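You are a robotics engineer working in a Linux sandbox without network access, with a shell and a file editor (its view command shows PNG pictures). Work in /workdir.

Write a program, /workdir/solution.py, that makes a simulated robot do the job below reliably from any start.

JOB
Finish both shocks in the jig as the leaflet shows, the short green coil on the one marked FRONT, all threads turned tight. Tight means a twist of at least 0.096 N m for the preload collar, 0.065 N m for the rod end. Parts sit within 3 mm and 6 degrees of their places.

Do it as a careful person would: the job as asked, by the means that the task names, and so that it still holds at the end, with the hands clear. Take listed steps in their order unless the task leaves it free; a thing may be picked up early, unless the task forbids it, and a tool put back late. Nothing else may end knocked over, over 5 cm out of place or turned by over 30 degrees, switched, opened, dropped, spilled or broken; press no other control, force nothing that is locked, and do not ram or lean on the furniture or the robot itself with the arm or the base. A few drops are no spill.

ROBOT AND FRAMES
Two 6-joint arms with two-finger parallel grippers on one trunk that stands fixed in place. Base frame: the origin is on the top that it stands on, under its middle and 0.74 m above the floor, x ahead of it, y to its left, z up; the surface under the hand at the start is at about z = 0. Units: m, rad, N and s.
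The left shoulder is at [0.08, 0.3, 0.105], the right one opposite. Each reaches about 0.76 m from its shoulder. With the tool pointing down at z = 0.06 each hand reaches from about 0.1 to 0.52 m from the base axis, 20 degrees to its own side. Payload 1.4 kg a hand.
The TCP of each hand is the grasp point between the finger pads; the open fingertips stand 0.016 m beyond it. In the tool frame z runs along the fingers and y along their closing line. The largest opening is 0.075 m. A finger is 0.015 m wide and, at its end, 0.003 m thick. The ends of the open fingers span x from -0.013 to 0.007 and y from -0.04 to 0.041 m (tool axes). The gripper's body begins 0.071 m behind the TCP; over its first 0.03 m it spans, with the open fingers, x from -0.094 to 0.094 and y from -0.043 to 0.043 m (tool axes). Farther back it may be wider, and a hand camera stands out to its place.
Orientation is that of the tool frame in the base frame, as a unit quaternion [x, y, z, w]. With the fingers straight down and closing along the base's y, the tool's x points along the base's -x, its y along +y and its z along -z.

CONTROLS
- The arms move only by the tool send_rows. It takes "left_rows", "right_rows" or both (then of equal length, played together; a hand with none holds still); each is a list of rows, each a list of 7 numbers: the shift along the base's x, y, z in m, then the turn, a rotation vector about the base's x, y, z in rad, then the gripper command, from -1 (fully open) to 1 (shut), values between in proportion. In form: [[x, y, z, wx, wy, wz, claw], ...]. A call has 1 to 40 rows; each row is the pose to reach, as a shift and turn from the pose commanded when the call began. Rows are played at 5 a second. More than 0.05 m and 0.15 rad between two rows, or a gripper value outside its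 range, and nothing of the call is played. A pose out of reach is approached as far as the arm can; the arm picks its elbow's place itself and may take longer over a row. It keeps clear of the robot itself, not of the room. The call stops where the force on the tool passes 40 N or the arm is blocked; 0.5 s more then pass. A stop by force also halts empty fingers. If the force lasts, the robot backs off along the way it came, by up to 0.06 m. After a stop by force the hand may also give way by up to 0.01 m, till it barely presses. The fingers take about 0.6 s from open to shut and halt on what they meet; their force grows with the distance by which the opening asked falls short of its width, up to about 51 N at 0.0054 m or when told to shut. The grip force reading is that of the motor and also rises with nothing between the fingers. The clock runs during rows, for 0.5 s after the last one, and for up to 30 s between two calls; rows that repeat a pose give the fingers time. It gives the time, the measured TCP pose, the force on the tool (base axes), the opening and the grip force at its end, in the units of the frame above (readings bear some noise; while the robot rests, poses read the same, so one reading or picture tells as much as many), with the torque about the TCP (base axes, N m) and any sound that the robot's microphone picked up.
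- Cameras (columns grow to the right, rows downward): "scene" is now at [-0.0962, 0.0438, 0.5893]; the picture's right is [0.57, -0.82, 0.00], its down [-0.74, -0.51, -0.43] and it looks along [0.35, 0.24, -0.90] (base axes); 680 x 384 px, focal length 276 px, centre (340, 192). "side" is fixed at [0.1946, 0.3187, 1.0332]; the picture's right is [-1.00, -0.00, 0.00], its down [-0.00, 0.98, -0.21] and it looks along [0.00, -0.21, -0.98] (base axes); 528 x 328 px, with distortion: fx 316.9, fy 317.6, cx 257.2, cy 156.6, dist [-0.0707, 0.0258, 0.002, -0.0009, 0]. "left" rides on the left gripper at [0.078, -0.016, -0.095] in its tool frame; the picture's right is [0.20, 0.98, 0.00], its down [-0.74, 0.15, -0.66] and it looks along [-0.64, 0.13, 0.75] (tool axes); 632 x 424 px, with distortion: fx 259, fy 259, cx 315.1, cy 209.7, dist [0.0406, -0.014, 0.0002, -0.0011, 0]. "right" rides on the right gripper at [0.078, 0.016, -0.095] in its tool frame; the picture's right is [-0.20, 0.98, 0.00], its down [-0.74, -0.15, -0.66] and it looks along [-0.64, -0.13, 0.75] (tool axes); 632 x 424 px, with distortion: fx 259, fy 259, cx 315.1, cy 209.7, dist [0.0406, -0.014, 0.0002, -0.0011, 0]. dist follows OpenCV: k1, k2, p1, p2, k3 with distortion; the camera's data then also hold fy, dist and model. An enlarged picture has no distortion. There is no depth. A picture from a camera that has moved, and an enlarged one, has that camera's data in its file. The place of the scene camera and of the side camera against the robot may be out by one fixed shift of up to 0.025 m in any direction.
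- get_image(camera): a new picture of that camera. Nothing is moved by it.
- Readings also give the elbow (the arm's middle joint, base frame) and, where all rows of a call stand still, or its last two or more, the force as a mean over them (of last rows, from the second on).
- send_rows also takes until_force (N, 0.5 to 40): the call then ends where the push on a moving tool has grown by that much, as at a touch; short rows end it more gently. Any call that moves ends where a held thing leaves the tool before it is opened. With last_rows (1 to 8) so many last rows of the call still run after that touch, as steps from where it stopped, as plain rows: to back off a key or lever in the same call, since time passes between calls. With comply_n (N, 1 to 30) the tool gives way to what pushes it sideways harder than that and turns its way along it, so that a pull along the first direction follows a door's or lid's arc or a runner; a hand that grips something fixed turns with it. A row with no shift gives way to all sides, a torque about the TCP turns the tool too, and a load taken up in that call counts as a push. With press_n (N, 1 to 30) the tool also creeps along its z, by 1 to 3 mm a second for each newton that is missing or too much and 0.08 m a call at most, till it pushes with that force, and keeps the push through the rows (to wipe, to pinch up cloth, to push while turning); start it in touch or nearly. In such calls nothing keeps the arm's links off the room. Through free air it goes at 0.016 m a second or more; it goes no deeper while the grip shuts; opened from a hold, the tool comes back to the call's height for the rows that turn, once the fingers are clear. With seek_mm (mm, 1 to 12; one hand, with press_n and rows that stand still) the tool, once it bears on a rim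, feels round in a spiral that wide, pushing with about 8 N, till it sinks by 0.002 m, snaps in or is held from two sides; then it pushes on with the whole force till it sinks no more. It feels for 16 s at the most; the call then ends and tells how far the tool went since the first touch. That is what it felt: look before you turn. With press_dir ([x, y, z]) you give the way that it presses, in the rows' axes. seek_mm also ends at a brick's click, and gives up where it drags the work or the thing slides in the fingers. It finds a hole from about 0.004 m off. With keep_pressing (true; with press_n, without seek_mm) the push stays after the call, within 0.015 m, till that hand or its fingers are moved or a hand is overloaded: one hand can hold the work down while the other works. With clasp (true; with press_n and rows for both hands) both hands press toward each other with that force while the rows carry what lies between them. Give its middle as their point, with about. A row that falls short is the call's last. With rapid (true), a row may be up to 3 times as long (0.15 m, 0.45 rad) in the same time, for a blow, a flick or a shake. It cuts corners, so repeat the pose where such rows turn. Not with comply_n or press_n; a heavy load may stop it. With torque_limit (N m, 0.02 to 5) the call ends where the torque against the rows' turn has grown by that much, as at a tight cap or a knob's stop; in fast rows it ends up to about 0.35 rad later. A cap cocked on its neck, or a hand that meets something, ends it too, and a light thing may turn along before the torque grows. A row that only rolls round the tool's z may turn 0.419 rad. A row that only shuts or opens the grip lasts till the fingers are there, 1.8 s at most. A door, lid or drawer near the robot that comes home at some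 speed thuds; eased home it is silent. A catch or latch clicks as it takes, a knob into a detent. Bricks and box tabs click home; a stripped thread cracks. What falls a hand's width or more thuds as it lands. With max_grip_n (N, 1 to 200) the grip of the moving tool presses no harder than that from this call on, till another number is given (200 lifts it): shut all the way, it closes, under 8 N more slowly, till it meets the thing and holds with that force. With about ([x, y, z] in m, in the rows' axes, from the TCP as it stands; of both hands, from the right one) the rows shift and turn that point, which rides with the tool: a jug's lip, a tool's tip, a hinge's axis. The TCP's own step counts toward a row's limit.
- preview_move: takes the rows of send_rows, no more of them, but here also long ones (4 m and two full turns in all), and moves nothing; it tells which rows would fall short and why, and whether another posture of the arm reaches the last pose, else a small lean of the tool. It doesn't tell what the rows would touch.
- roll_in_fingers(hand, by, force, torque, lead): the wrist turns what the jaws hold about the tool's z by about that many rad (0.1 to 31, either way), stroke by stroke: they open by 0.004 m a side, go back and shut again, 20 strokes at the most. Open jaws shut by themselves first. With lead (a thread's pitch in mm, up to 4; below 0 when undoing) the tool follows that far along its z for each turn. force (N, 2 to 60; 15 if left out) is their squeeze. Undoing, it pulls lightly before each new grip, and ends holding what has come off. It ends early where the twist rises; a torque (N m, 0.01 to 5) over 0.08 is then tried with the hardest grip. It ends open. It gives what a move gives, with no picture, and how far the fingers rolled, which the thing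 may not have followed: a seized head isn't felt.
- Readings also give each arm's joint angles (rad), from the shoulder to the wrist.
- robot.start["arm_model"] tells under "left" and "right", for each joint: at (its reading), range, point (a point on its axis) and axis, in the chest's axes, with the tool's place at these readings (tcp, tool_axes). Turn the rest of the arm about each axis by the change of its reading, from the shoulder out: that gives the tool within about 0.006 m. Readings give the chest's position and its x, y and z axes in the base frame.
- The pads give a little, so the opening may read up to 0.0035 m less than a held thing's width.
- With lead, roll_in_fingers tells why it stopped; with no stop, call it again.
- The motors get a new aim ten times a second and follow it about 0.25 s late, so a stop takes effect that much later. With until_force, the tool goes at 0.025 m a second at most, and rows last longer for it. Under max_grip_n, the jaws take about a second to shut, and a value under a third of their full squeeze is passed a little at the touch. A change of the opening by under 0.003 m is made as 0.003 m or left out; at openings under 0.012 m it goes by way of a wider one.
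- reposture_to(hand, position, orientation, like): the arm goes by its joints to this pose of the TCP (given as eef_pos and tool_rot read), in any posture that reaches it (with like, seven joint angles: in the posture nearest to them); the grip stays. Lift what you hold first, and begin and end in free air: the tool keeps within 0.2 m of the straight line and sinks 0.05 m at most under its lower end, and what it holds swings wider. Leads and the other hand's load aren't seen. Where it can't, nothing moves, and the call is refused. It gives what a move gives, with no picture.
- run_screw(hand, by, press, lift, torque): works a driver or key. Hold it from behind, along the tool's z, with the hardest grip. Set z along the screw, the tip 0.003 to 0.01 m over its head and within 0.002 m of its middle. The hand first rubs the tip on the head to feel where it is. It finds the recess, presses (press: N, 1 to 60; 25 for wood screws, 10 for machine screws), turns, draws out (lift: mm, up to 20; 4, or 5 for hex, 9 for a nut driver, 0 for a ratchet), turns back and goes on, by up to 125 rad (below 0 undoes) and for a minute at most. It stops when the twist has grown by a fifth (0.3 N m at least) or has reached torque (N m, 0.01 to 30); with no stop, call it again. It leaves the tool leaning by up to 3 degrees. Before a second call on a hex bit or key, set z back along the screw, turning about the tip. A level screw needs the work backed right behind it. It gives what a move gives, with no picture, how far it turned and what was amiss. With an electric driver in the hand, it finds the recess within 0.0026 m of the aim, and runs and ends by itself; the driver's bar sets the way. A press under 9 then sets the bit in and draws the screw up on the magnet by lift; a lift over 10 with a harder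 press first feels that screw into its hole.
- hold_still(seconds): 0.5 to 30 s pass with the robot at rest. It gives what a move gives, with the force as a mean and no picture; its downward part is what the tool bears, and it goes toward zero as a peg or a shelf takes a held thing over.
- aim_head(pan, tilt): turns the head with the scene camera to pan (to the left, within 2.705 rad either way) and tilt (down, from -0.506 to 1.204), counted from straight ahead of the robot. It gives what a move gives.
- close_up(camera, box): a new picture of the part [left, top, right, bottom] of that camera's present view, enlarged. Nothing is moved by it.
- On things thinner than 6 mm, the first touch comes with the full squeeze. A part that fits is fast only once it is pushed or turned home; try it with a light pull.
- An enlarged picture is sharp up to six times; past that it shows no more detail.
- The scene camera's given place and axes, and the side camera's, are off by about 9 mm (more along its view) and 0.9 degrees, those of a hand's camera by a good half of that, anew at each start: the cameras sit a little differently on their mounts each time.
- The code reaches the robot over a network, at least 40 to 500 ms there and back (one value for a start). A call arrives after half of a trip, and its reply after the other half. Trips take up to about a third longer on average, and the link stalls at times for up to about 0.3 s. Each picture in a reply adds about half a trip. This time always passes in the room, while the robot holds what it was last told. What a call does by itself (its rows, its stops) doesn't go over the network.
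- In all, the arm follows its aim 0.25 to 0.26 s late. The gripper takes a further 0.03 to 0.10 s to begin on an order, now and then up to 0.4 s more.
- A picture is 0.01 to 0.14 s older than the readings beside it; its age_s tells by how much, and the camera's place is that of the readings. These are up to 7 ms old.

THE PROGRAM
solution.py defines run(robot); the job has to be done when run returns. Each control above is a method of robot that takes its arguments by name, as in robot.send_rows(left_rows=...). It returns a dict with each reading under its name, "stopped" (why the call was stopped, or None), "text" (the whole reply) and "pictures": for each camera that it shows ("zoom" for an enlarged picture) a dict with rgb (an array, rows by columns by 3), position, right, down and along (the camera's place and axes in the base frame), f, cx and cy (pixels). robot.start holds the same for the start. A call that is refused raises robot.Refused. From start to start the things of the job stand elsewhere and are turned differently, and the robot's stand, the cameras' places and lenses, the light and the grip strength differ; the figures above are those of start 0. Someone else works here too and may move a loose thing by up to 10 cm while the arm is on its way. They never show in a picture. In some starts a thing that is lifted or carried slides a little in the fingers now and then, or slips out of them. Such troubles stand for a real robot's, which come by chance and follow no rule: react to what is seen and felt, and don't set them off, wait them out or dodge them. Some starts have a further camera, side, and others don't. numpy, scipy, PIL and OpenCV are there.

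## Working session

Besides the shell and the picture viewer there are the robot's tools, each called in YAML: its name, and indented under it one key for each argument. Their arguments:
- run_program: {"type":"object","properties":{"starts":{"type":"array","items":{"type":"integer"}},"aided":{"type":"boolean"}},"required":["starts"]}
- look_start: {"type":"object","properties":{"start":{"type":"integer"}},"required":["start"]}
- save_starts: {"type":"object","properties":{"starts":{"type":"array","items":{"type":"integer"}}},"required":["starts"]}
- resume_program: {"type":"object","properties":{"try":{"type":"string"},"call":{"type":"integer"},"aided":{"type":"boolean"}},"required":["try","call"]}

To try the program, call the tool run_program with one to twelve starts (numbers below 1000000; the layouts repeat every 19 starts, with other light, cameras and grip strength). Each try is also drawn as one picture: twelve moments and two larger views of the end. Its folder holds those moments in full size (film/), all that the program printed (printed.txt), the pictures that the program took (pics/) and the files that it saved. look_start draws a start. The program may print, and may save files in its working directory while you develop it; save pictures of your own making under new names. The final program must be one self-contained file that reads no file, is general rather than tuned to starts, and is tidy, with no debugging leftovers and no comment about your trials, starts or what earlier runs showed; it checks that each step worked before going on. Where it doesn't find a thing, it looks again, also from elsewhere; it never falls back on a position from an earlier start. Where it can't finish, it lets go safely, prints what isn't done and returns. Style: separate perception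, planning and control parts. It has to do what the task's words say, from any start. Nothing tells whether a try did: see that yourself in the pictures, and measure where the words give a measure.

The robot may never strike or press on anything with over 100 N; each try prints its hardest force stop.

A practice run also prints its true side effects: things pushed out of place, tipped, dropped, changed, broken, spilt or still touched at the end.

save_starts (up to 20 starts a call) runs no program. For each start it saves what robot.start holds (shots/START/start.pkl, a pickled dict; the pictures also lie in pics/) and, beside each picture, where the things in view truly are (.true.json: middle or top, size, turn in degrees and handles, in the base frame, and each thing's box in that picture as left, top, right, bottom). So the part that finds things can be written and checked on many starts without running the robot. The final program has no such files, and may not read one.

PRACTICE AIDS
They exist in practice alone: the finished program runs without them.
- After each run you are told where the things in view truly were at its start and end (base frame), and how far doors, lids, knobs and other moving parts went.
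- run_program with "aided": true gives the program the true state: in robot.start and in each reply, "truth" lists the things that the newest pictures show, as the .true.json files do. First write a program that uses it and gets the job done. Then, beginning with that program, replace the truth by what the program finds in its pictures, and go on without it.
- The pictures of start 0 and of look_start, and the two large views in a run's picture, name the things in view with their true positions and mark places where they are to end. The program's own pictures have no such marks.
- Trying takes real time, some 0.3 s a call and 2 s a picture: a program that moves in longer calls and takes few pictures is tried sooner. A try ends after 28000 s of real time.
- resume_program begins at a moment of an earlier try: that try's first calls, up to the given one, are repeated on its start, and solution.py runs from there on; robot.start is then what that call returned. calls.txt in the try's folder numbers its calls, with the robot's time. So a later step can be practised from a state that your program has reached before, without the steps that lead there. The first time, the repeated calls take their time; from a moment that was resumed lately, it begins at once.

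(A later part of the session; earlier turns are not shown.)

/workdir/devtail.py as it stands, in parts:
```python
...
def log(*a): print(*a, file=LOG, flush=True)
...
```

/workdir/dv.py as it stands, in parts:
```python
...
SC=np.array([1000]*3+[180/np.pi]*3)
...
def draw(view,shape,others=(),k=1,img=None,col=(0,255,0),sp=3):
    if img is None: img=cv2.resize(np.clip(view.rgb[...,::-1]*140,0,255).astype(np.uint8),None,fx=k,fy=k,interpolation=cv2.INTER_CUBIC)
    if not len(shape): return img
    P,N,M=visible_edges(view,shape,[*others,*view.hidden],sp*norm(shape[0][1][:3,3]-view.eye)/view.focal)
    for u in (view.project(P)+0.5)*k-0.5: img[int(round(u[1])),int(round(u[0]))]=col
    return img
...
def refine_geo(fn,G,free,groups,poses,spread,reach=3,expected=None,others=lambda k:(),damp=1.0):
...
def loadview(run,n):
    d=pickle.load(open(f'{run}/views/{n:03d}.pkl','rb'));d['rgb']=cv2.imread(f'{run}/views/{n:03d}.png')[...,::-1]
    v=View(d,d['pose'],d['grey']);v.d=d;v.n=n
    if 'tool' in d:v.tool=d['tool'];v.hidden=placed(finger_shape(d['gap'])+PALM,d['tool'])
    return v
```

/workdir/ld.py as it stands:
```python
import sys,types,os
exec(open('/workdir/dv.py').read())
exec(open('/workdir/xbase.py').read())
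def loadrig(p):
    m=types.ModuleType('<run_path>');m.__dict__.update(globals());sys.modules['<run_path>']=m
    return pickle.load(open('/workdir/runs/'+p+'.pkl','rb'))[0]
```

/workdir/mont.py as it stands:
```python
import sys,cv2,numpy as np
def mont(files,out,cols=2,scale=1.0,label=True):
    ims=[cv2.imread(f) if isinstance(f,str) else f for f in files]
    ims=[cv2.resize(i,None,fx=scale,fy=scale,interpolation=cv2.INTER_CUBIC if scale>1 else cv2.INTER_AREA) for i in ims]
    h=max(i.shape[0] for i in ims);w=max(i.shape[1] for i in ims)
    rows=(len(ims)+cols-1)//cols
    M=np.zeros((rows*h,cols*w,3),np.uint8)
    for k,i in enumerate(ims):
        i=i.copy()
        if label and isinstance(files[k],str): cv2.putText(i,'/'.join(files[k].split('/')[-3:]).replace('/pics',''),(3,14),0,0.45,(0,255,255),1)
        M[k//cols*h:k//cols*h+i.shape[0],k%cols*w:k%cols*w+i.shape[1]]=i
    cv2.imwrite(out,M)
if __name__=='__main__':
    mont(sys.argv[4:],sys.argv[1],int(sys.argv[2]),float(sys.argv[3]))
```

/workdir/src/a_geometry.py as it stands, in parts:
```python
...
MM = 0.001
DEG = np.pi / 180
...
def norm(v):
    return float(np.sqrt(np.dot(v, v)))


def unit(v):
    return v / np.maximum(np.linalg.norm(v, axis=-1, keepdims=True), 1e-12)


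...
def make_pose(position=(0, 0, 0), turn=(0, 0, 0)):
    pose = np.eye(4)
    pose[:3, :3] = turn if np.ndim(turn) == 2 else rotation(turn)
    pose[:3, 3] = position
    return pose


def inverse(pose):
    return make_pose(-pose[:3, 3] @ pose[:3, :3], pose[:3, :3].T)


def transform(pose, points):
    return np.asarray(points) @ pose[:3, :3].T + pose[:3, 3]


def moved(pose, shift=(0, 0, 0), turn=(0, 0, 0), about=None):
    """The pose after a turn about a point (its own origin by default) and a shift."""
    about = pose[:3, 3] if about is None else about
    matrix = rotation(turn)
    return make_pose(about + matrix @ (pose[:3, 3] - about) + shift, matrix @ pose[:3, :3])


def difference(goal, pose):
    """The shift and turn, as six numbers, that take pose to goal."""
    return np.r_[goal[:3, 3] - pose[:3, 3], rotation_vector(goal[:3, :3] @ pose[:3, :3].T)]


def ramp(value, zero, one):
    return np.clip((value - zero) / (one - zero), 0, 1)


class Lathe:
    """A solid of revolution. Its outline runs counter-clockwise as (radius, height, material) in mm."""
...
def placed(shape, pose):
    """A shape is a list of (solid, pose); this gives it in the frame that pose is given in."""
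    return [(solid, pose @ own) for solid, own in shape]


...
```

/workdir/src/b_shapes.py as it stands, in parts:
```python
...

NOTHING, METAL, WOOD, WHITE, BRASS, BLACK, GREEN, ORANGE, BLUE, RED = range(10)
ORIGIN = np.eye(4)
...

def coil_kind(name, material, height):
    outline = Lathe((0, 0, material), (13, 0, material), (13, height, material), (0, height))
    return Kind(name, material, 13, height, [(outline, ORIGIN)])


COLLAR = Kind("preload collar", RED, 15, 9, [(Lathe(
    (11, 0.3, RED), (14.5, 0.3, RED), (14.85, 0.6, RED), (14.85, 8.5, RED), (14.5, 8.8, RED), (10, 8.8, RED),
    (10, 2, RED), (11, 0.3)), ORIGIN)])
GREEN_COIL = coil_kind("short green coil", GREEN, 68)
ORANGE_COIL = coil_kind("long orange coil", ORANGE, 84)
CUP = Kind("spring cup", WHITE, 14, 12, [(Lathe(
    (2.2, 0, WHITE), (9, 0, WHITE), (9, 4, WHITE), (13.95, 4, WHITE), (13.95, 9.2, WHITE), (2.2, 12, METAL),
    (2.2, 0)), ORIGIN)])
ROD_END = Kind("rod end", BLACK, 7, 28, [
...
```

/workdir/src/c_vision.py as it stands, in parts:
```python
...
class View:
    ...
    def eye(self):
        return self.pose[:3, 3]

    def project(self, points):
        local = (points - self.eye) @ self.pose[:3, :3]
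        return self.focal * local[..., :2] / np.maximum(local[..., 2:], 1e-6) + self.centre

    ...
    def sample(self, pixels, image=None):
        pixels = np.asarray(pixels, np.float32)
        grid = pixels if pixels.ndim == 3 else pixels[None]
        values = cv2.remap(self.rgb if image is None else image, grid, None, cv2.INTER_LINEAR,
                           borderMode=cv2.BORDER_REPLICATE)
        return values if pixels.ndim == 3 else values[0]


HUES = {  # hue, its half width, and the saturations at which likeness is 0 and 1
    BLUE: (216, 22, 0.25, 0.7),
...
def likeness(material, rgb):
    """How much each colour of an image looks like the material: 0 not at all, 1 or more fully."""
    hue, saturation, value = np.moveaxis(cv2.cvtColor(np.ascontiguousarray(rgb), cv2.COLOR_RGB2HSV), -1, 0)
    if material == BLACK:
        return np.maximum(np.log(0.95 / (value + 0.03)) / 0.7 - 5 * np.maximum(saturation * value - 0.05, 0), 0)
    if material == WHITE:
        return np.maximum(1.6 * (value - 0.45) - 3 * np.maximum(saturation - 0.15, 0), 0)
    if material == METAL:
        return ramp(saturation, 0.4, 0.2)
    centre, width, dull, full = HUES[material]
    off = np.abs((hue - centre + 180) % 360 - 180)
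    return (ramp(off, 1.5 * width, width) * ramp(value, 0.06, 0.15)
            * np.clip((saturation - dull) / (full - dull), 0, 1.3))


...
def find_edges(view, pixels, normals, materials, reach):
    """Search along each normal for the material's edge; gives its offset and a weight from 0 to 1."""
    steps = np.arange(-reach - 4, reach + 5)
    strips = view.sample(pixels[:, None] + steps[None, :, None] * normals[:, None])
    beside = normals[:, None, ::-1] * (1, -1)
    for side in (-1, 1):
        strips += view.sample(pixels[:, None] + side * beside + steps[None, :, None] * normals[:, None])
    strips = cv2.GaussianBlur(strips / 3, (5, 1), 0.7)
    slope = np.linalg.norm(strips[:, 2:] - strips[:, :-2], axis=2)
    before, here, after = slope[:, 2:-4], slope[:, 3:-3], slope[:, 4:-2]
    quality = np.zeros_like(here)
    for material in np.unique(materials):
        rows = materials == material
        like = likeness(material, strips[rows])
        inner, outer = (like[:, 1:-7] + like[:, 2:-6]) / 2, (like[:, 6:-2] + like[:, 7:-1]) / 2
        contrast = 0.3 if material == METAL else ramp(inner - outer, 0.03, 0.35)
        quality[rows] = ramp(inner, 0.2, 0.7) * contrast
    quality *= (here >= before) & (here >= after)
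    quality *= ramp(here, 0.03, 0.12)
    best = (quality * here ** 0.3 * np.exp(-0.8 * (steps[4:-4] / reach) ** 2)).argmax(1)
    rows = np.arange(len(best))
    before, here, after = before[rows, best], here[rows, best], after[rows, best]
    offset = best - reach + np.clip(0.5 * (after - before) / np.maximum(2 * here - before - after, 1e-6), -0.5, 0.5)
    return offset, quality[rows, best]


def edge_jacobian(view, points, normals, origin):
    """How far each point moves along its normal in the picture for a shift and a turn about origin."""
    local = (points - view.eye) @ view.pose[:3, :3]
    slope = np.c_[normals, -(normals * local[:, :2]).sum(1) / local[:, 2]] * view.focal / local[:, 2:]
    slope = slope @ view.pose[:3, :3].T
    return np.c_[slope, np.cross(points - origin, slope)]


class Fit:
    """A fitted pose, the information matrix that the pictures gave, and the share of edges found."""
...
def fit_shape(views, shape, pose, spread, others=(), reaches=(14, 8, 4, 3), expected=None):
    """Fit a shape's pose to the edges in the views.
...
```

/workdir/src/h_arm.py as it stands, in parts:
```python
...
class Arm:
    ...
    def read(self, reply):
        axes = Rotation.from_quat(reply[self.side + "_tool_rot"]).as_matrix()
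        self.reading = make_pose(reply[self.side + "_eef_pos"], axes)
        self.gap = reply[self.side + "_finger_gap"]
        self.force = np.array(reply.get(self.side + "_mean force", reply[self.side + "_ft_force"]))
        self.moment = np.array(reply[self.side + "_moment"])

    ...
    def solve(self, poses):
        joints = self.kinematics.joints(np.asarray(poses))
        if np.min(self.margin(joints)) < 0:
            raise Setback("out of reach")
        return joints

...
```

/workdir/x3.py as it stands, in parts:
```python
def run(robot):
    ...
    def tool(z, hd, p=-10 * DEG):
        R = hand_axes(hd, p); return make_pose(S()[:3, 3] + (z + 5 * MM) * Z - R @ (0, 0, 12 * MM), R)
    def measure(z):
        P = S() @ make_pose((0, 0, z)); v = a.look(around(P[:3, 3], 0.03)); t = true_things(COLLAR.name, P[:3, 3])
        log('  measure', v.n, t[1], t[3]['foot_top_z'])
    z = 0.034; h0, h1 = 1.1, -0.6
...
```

```bash
cd /workdir && cat runs/013_start1/log.txt | cut -c1-220 | sed 's/foot_top_z//'; python3 mont.py v/a.jpg 4 0.7 $(ls runs/013_start1/views/*.png | tail -16)
```

```text
spin right 35.0 -3.141592653589793 1.7999999999999998
gap 0.0258
([0.376, -0.14, 0.087], -88.0, 1, {'': [0.053, 0.122]})
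spin right 35.0 0.6584073464102103 1.7999999999999998
sight 178 right 0.63 45 [ 0.68 -0.93  0.02 -0.11 -0.03  0.11] tool [-0.45  0.58  0.03  0.11  0.04 -0.07]
sight 180 right 0.61 104 [-0.28 -0.26  0.57 -0.    0.24 -0.16] tool [-0.14  0.26 -0.51 -0.02 -0.07  0.05]
([0.305, 0.051, 0.119], -143.0, 0, {'': [0.085, 0.153]})
wiggle [-0.17  0.11  1.89  0.27 -0.3  -0.04] [0.6 1.9 2.5]
down [ 0.69 -0.11  4.11  0.54 -0.31 -0.09] [0.8 1.3 0.3] [ 0.59 14.5   4.21 -4.78 -2.57 -0.77]
([0.305, 0.052, 0.075], -143.0, 0, {'': [0.041, 0.109]})
sight 188 right 0.70 161 [-0.75  1.    0.18  0.04  0.18  0.01] tool [ 0.49 -0.84 -0.19 -0.08 -0.05 -0.06]
SAVE coil 188
spin right 20.0 -2.2415926535897923 1.2265514046441042
part  190 spring cup 0.80 71 [-2.41  0.53  0.29 -0.11 -0.03 -0.  ]
part  192 spring cup 0.46 46 [-0.97  1.12  0.21 -0.03 -0.04  0.  ]
at grasp [ 0.39  0.   -0.52 -0.03  0.    0.16]
gap 0.0266 21.6 [ 0.48  0.3  -0.5   0.05 -0.18 -0.06]
inhand 197 spring cup 0.07 9 gap 0.0266 [ 0.13  0.85 -0.79 -2.68 -2.29  1.04] est [ 192.34 -193.62   55.41] ([0.194, -0.196, 0.054], 68.0, 0, {'': [0.048, 0.06]})
SAVE cupheld 197
spin right 20.0 0.9584073464102101 1.5184160457266853
sight 199 right 0.31 52 [-0.14 -0.18 -0.5  -0.01  0.1   0.39] tool [0. 0. 0. 0. 0. 0.]
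inhand 200 spring cup 0.26 31 gap 0.0266 [ 0.16 -0.32 -0.88  0.42 -0.24 -0.12] est [304.06  47.06 148.76] ([0.307, 0.049, 0.147], -177.0, 4, {'': [0.14, 0.154]})
sight 203 right 0.29 48 [ 1.13 -1.32 -0.57 -0.01  0.08  0.19] tool [0. 0. 0. 0. 0. 0.]
inhand 206 spring cup 0.24 28 gap 0.0266 [ 0.18 -0.35 -0.65  1.35 -0.59 -0.35] est [304.65  52.25 133.8 ] ([0.307, 0.055, 0.131], -176.0, 4, {'': [0.124, 0.138]})
SAVE cupabove 206
down [-1.49  0.01  8.34  0.59 -0.87  0.08] [1.5 1.8 5.3]
wiggle [-2.    0.57 10.21  1.24 -0.62  0.07] [-2.8 -3.8  1.4]
inhand 209 spring cup 0.24 29 gap 0.0266 [ 0.18 -0.28 -0.42  1.29 -0.15 -0.34] est [303.41  52.76 133.59] ([0.306, 0.056, 0.131], -176.0, 2, {'': [0.125, 0.138]})
SAVE cupon 209
```

View /workdir/v/a.jpg

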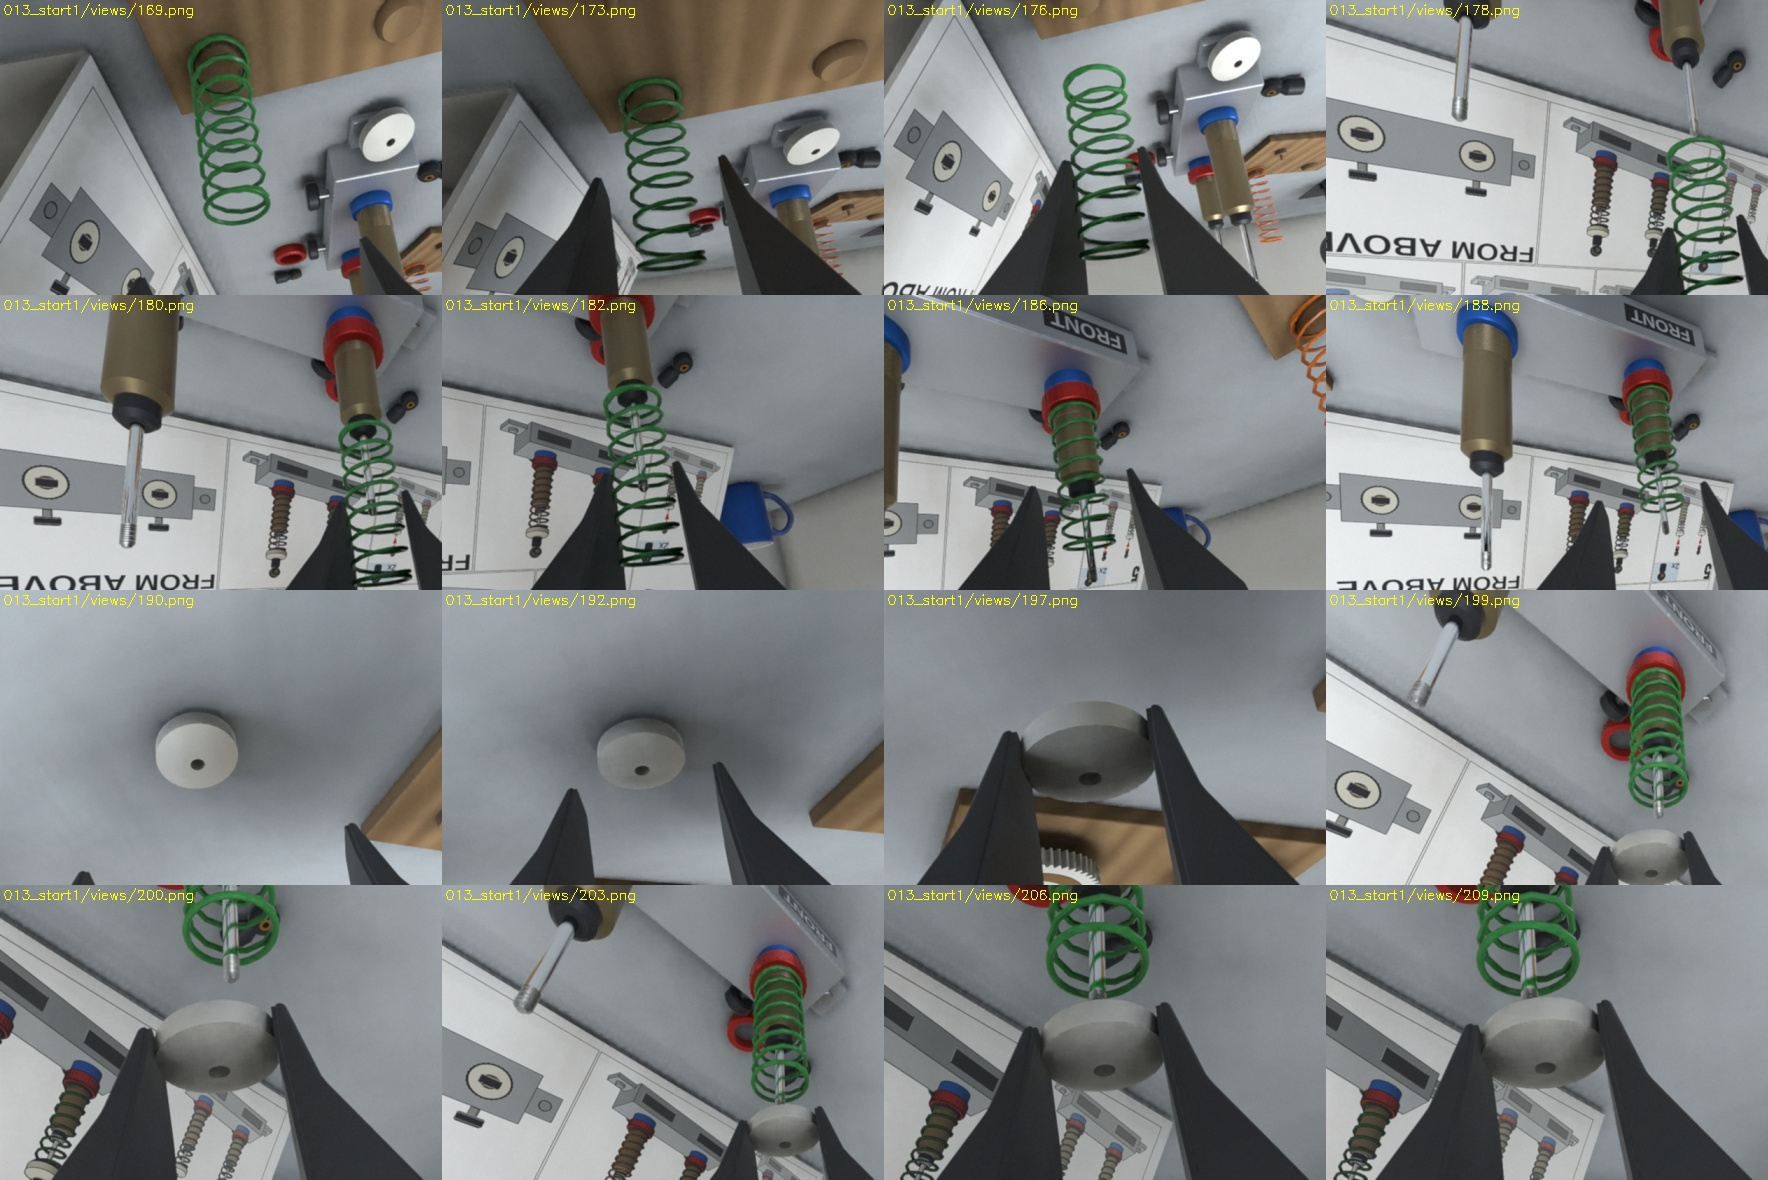

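```bash
cd /workdir && cat > t9.py <<'E'
exec(open('dv.py').read())
rows=[]
for n in (190,192,197,200,206):
    v=loadview('runs/013_start1',n);c=cv2.GaussianBlur(v.rgb,(0,0),1.0)[90:340,170:470];L=np.log(c+.03)
    w=L[...,0]-L[...,2];l=L.mean(2)
    g=lambda x:np.hypot(cv2.Sobel(x,-1,1,0),cv2.Sobel(x,-1,0,1))/4
    rows.append(np.vstack([np.clip(c[...,::-1]*150,0,255),*(np.clip(x,0,255)[...,None].repeat(3,2) for x in (128+w*700,g(l)*2500))]))
cv2.imwrite('v/a.jpg',np.hstack(rows))
E
python3 t9.py
```

```text
[ WARN:0@0.362] global loadsave.cpp:1063 imwrite_ Unsupported depth image for selected encoder is fallbacked to CV_8U.
```

View /workdir/v/a.jpg

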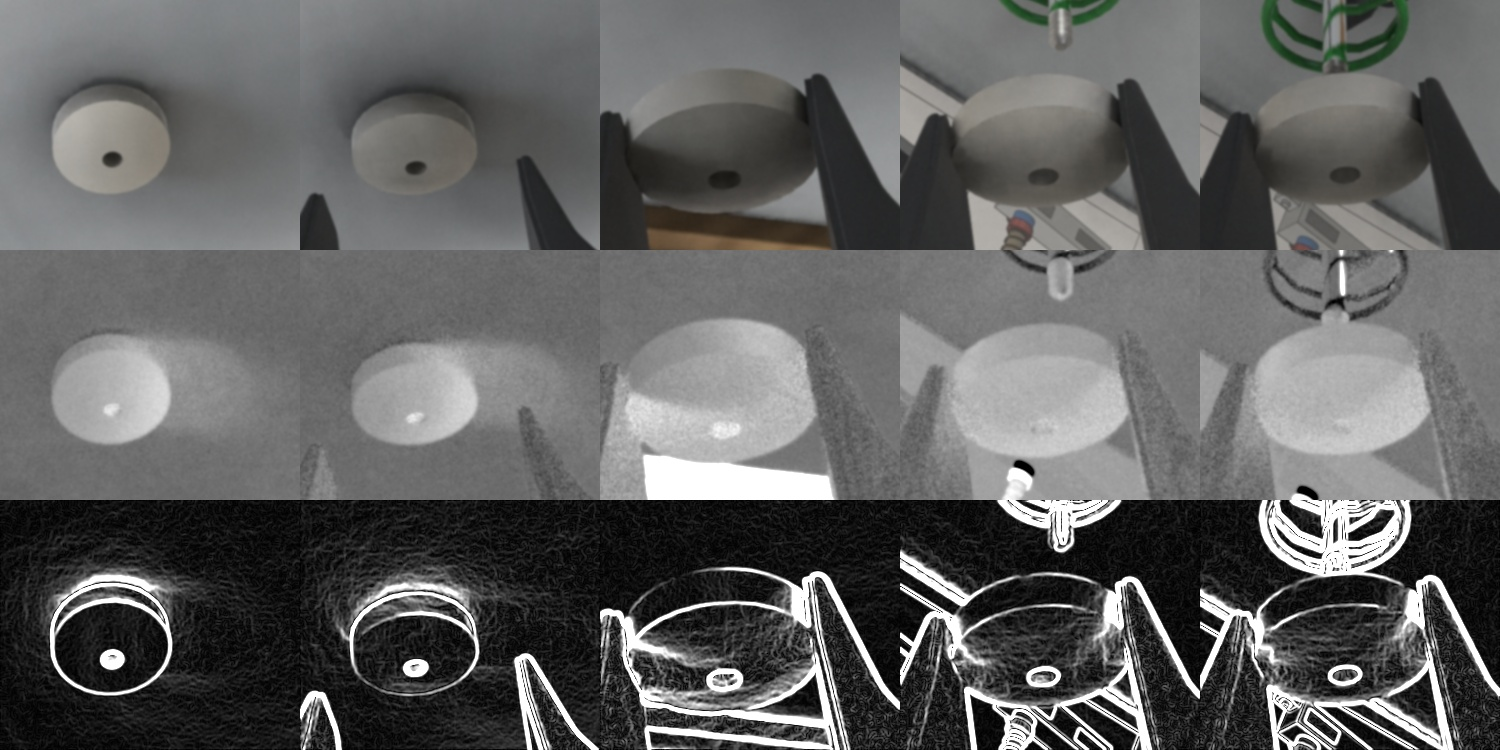

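```bash
cd /workdir && python3 - <<'E'
s=open('src/b_shapes.py').read()
s=s.replace("NOTHING, METAL, WOOD, WHITE, BRASS, BLACK, GREEN, ORANGE, BLUE, RED = range(10)","NOTHING, METAL, WOOD, WHITE_WALL, WHITE, BRASS, BLACK, GREEN, ORANGE, BLUE, RED = range(11)")
s=s.replace("""    (2.2, 0, WHITE), (9, 0, WHITE), (9, 4, WHITE), (13.95, 4, WHITE), (13.95, 9.2, WHITE), (2.2, 12, METAL),
    (2.2, 0)), ORIGIN)])""","""    (2.3, 0, METAL), (9, 0, METAL), (9, 4, METAL), (13.95, 4, WHITE_WALL), (13.95, 9.2, WHITE), (2.3, 12, METAL),
    (2.3, 0)), ORIGIN)])""")
open('src/b_shapes.py','w').write(s)
s=open('src/c_vision.py').read()
s=s.replace("""    if material == WHITE:
        return np.maximum(1.6 * (value - 0.45) - 3 * np.maximum(saturation - 0.15, 0), 0)
    if material == METAL:
        return ramp(saturation, 0.4, 0.2)
""","""    if material in PALE:
        return ramp(saturation, 0.45, 0.3) * ramp(value, 0.15, 0.3)
""")
s=s.replace("HUES = {","PALE = (METAL, WHITE_WALL, WHITE)\nHUES = {")
s=s.replace("""        contrast = 0.3 if material == METAL else ramp(inner - outer, 0.03, 0.35)
        quality[rows] = ramp(inner, 0.2, 0.7) * contrast
    quality *= (here >= before) & (here >= after)
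    quality *= ramp(here, 0.03, 0.12)
    best = (quality * here ** 0.3 * np.exp(-0.8 * (steps[4:-4] / reach) ** 2)).argmax(1)
""","""        if material in PALE:
            sharpness = (here - 2 * slope[:, :-6])[rows] / (strips[rows, 4:-4].max(2) + 0.3)
            contrast = ramp(sharpness, 0.005, 0.04) * (0.3 if material == METAL else 1)
        else:
            contrast = ramp(inner - outer, 0.03, 0.35) * ramp(here[rows], 0.03, 0.12)
        quality[rows] = ramp(inner, 0.2, 0.7) * contrast
    quality *= (here >= before) & (here >= after)
    strength = here ** np.where(np.isin(materials, PALE), 0.05, 0.3)[:, None]
    best = (quality * strength * np.exp(-0.8 * (steps[4:-4] / reach) ** 2)).argmax(1)
""")
open('src/c_vision.py','w').write(s)
E
cat > t9.py <<'E'
exec(open('ld.py').read())
s=loadrig('013_start1/cupheld');A=s.cal.jig@inverse(s.J0);ims=[];H=None
P=A@make_pose((0.195,-0.195,0));Vs=[];Ps=[]
for n in (190,192,197,200,206,209):
    v=loadview('runs/013_start1',n)
    if n>195:
        if H is None:H=s.arms[1].held[1]
        P=v.tool@H
    f=fit_shape([v],CUP.shape,P,[.005]*3+[.1]*3,reaches=(24,14,8,4,3,3));P=f.pose
    h=inverse(v.tool)@P
    if n>195:H=h
    print(n,'%.2f'%f.support,f.count,transform(inverse(A)@P,.006*Z)*1000,'tool',transform(h,.0066*Z)*1000,h[:3,2]/DEG,np.sqrt(np.diag(np.linalg.inv(f.information+np.eye(6))))*SC)
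    ims.append(draw(v,placed(CUP.shape,P),k=2)[180:680,340:940]);Vs.append([v]);Ps.append(P)
cv2.imwrite('v/a.jpg',np.vstack([np.hstack(ims[:3]),np.hstack(ims[3:])]))
fn=lambda G,v:[(Lathe((2.3,0,METAL),(9,0,METAL),(9,G['z0'],METAL),(14,G['z0'],WHITE_WALL),(14,G['z1'],WHITE),(G['r'],12,METAL),(G['r'],0)),ORIGIN)]
G=dict(z0=4,z1=9.2,r=2.3)
for i in range(5):G,Ps=refine_geo(fn,G,list(G),Vs,Ps,[.01]*3+[.1]*3);print(G)
E
python3 t9.py
```

```text
190 0.97 107 [ 193.77 -194.16    6.75] tool [17.73 -3.28 60.63] [-19.6    0.44 -53.84] [ 0.23  0.53  0.58  0.59  0.66 57.3 ]
192 0.87 108 [ 192.85 -193.05    6.77] tool [ 7.17 -0.74 27.38] [-19.93  -0.02 -53.72] [ 0.22  0.51  0.42  0.55  0.55 57.3 ]
197 0.70 117 [ 191.58 -194.36   55.3 ] tool [ 0.31  0.13 12.31] [-20.2    0.56 -53.61] [ 0.26  0.55  0.39  1.21  0.36 57.28]
200 0.68 105 [305.2   47.41 147.66] tool [ 0.14  0.21 12.59] [-20.2    0.08 -53.61] [ 0.46  0.46  0.44  1.08  4.47 57.11]
206 0.68 104 [305.63  52.7  132.46] tool [ 0.45  0.2  12.13] [-20.68   0.25 -53.43] [ 0.48  0.52  0.49  0.55  4.69 57.1 ]
209 0.69 105 [304.22  53.29 132.15] tool [ 0.72  0.21 11.77] [-21.     0.44 -53.31] [ 0.45  0.52  0.47  0.67  3.5  57.19]
{3: (349, 0.81, 0.58, 0.77), 4: (735, 0.93, -0.28, 0.35)}
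{'z0': 3.618, 'z1': 9.075, 'r': 2.35}
{3: (336, 0.84, 0.16, 0.37), 4: (721, 0.94, -0.07, 0.16)}
{'z0': 3.407, 'z1': 9.001, 'r': 2.362}
{3: (332, 0.83, 0.03, 0.19), 4: (715, 0.94, -0.03, 0.14)}
{'z0': 3.335, 'z1': 8.977, 'r': 2.367}
{3: (330, 0.84, 0.0, 0.19), 4: (713, 0.94, -0.02, 0.14)}
{'z0': 3.312, 'z1': 8.97, 'r': 2.369}
{3: (329, 0.84, -0.02, 0.19), 4: (713, 0.94, -0.01, 0.15)}
{'z0': 3.303, 'z1': 8.968, 'r': 2.369}
```

View /workdir/v/a.jpg

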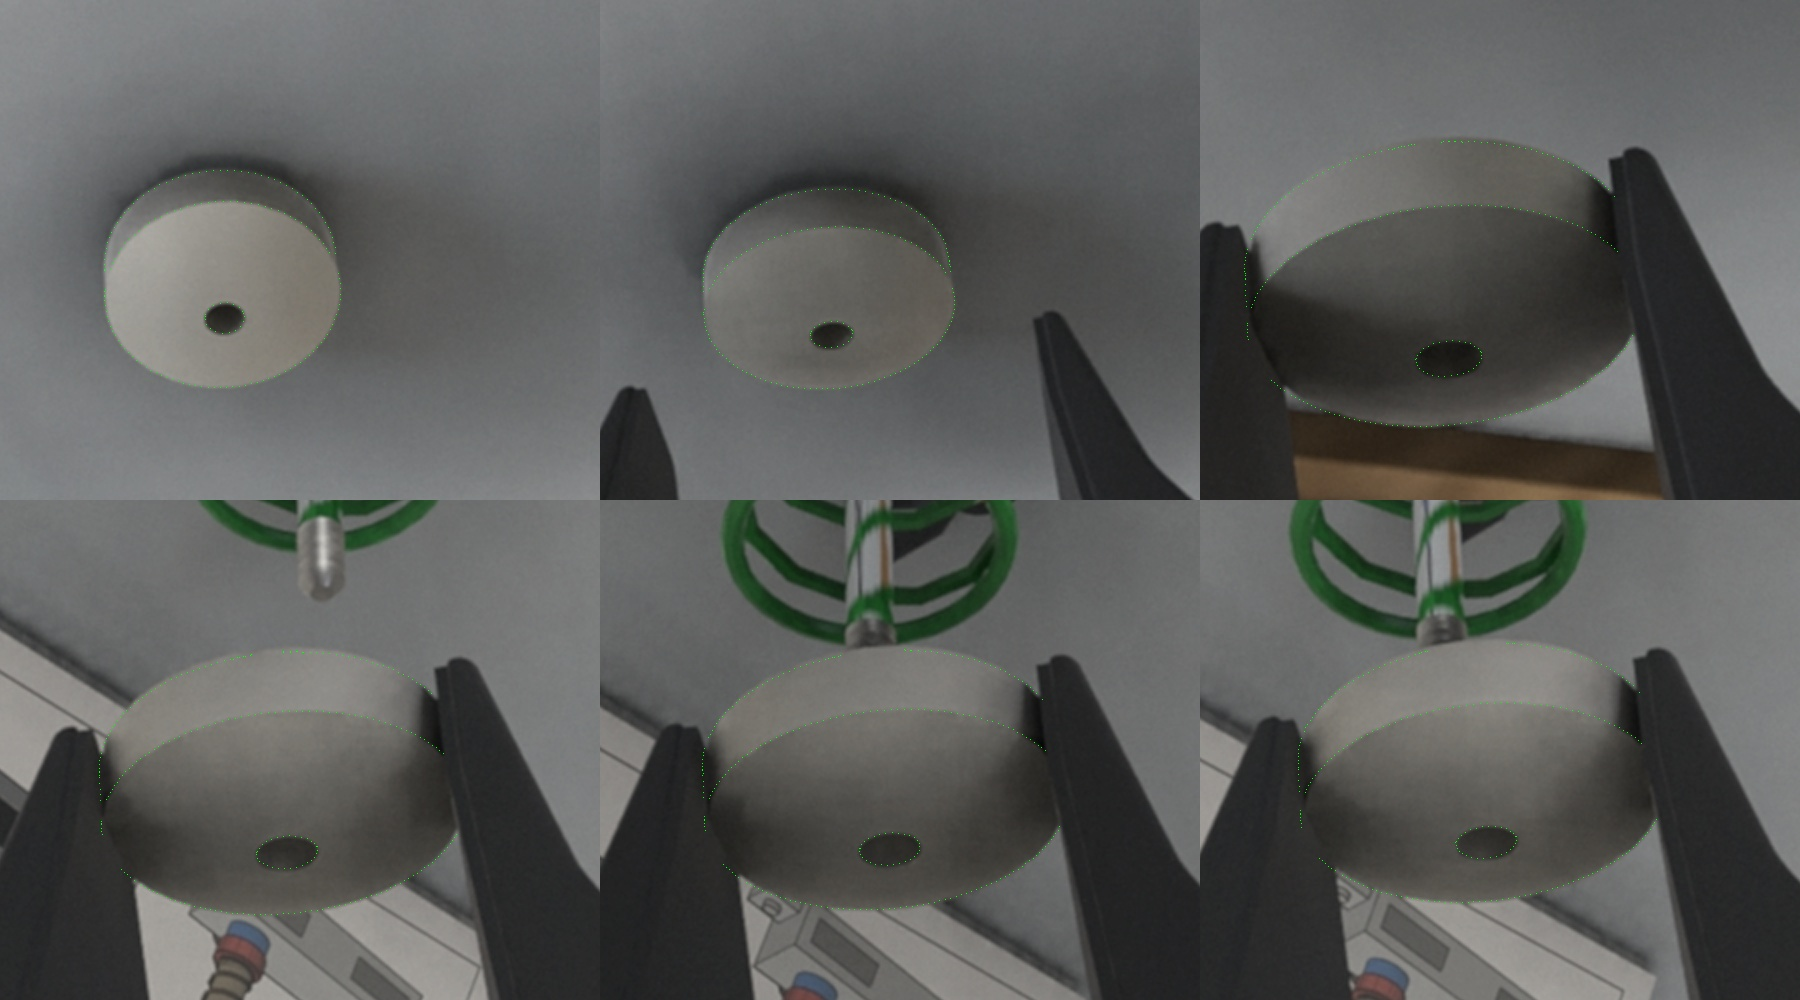

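```bash
cd /workdir && python3 - <<'E'
s=open('src/b_shapes.py').read()
s=s.replace("""    (2.3, 0, METAL), (9, 0, METAL), (9, 4, METAL), (13.95, 4, WHITE_WALL), (13.95, 9.2, WHITE), (2.3, 12, METAL),
    (2.3, 0)), ORIGIN)])""","""    (2.37, 0, METAL), (9, 0, METAL), (9, 3.3, METAL), (14, 3.3, WHITE_WALL), (14, 8.97, WHITE), (2.37, 12, METAL),
    (2.37, 0)), ORIGIN)])""")
a=s.index("def coil_kind");b=s.index("COLLAR = Kind")
s=s[:a]+'''class Coil(Kind):
    """A coil spring: its shape is its envelope, and its wire runs round both ends and along a helix."""

    def __init__(self, name, material, height, turns, wire=0.85, mean=12.15, hand=1, shrink=0.98):
        envelope = Lathe((0, 0, material), (13, 0, material), (13, height, material), (0, height))
        super().__init__(name, material, 13, height, [(envelope, ORIGIN)])
        self.lead = (height - 2 * wire) * MM / turns
        angle = 2 * np.pi * np.arange(-1 + 1 / 64, turns + 1, 1 / 32)
        rising = (angle > 0) & (angle < 2 * np.pi * turns)
        radius = mean * MM * np.where(rising, shrink, 1)
        self.wire = np.c_[radius * np.cos(angle), hand * radius * np.sin(angle),
                          wire * MM + self.lead * np.clip(angle / (2 * np.pi), 0, turns)]


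'''+s[b:]
s=s.replace('coil_kind("short green coil", GREEN, 68)','Coil("short green coil", GREEN, 68, 8)').replace('coil_kind("long orange coil", ORANGE, 84)','Coil("long orange coil", ORANGE, 84, 10)')
open('src/b_shapes.py','w').write(s)
s=open('src/c_vision.py').read()
s=s.rstrip('\n')+'''


class WireMap:
    """For each pixel of a view, the distance and the direction to the middle of the nearest wire of a coil."""

    def __init__(self, view, coil):
        self.view, self.coil = view, coil
        like = cv2.GaussianBlur(likeness(coil.material, view.rgb), (0, 0), 0.7)
        mask = (like > 0.5).astype(np.uint8)
        depth = cv2.distanceTransform(mask, cv2.DIST_L2, 5)
        ridge = (cv2.Laplacian(cv2.GaussianBlur(depth, (0, 0), 0.7), -1) < -0.4) & (depth > 0)
        distance = cv2.GaussianBlur(cv2.distanceTransform(1 - ridge.astype(np.uint8), cv2.DIST_L2, 5), (0, 0), 0.6)
        self.field = np.dstack([distance, *np.gradient(distance)[::-1]])

    def fit(self, pose, spread, expected, visible, steps):
        view, prior = self.view, np.diag(1 / np.square(spread))
        wire_pixels = max(1.0, 0.5 * MM * view.focal / norm(pose[:3, 3] - view.eye))
        for scale in wire_pixels * np.geomspace(5, 1, steps):
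            points = transform(pose, self.coil.wire[visible])
            found = view.sample(view.project(points), self.field)
            jacobian = edge_jacobian(view, points, unit(found[:, 1:]), pose[:3, 3])
            weight = 0.1 / (1 + (found[:, 0] / scale) ** 2) ** 2
            information = jacobian.T * weight @ jacobian
            pull = prior @ difference(expected, pose) - jacobian.T @ (weight * found[:, 0])
            pose = moved(pose, *1.3 * np.linalg.solve(information + prior, pull).reshape(2, 3))
        hits = found[:, 0] < wire_pixels
        return Fit(pose, information, hits.mean(), int(hits.sum()))

'''
open('src/c_vision.py','w').write(s)
E
cat > t9.py <<'E'
exec(open('ld.py').read())
s=loadrig('013_start1/cupheld');A=s.cal.jig@inverse(s.J0);ims=[]
for n,c in ((169,(.377,-.14,.008)),(173,(.377,-.14,.008)),(176,(.376,-.14,.053)),(186,(.305,.052,.041))):
    v=loadview('runs/013_start1',n);R=[]
    for hand in (1,-1):
      for turns in (7,7.5,8,8.5,9):
        C=Coil('g',GREEN,68,turns,hand=hand);W=WireMap(v,C);t=time.time()
        F=[W.fit(P,[.005]*3+[.05,.05,1],P,slice(None),16) for a in np.arange(8)*np.pi/4 for P in [A@make_pose(c,a*Z)]]
        R.append((max(F,key=lambda f:f.support),C,hand,turns))
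    print(n,[(r[2]*r[3],round(float(r[0].support),2)) for r in R],time.time()-t)
    f,C,*_=max(R,key=lambda r:r[0].support);print((inverse(A)@f.pose)[:3,2:].T*[[57],[1000]])
    im=draw(v,[],k=2)
    for u in (v.project(transform(f.pose,C.wire))+.5)*2-.5:cv2.circle(im,tuple(int(round(x)) for x in u),1,(255,0,255),-1)
    ims.append(im[60:840,420:860])
cv2.imwrite('v/a.jpg',np.hstack(ims))
E
python3 t9.py
```

```text
169 [(7, 0.85), (7.5, 0.67), (8, 0.52), (8.5, 0.51), (9, 0.46), (-7, 0.51), (-7.5, 0.5), (-8, 0.47), (-8.5, 0.47), (-9, 0.45)] 0.03269648551940918
[[   0.05    1.63   56.98]
 [ 378.09 -136.61    4.27]]
173 [(7, 0.79), (7.5, 0.54), (8, 0.42), (8.5, 0.42), (9, 0.39), (-7, 0.41), (-7.5, 0.39), (-8, 0.38), (-8.5, 0.4), (-9, 0.36)] 0.03360605239868164
[[  -0.04    1.11   56.99]
 [ 378.03 -139.5     6.87]]
176 [(7, 0.85), (7.5, 0.55), (8, 0.43), (8.5, 0.44), (9, 0.41), (-7, 0.47), (-7.5, 0.41), (-8, 0.42), (-8.5, 0.44), (-9, 0.39)] 0.031145334243774414
[[   1.39    1.53   56.96]
 [ 376.01 -140.38   52.5 ]]
186 [(7, 0.59), (7.5, 0.44), (8, 0.33), (8.5, 0.34), (9, 0.32), (-7, 0.41), (-7.5, 0.35), (-8, 0.33), (-8.5, 0.32), (-9, 0.3)] 0.025809288024902344
[[  0.5    0.38  57.  ]
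 [306.73  53.55  40.35]]
```

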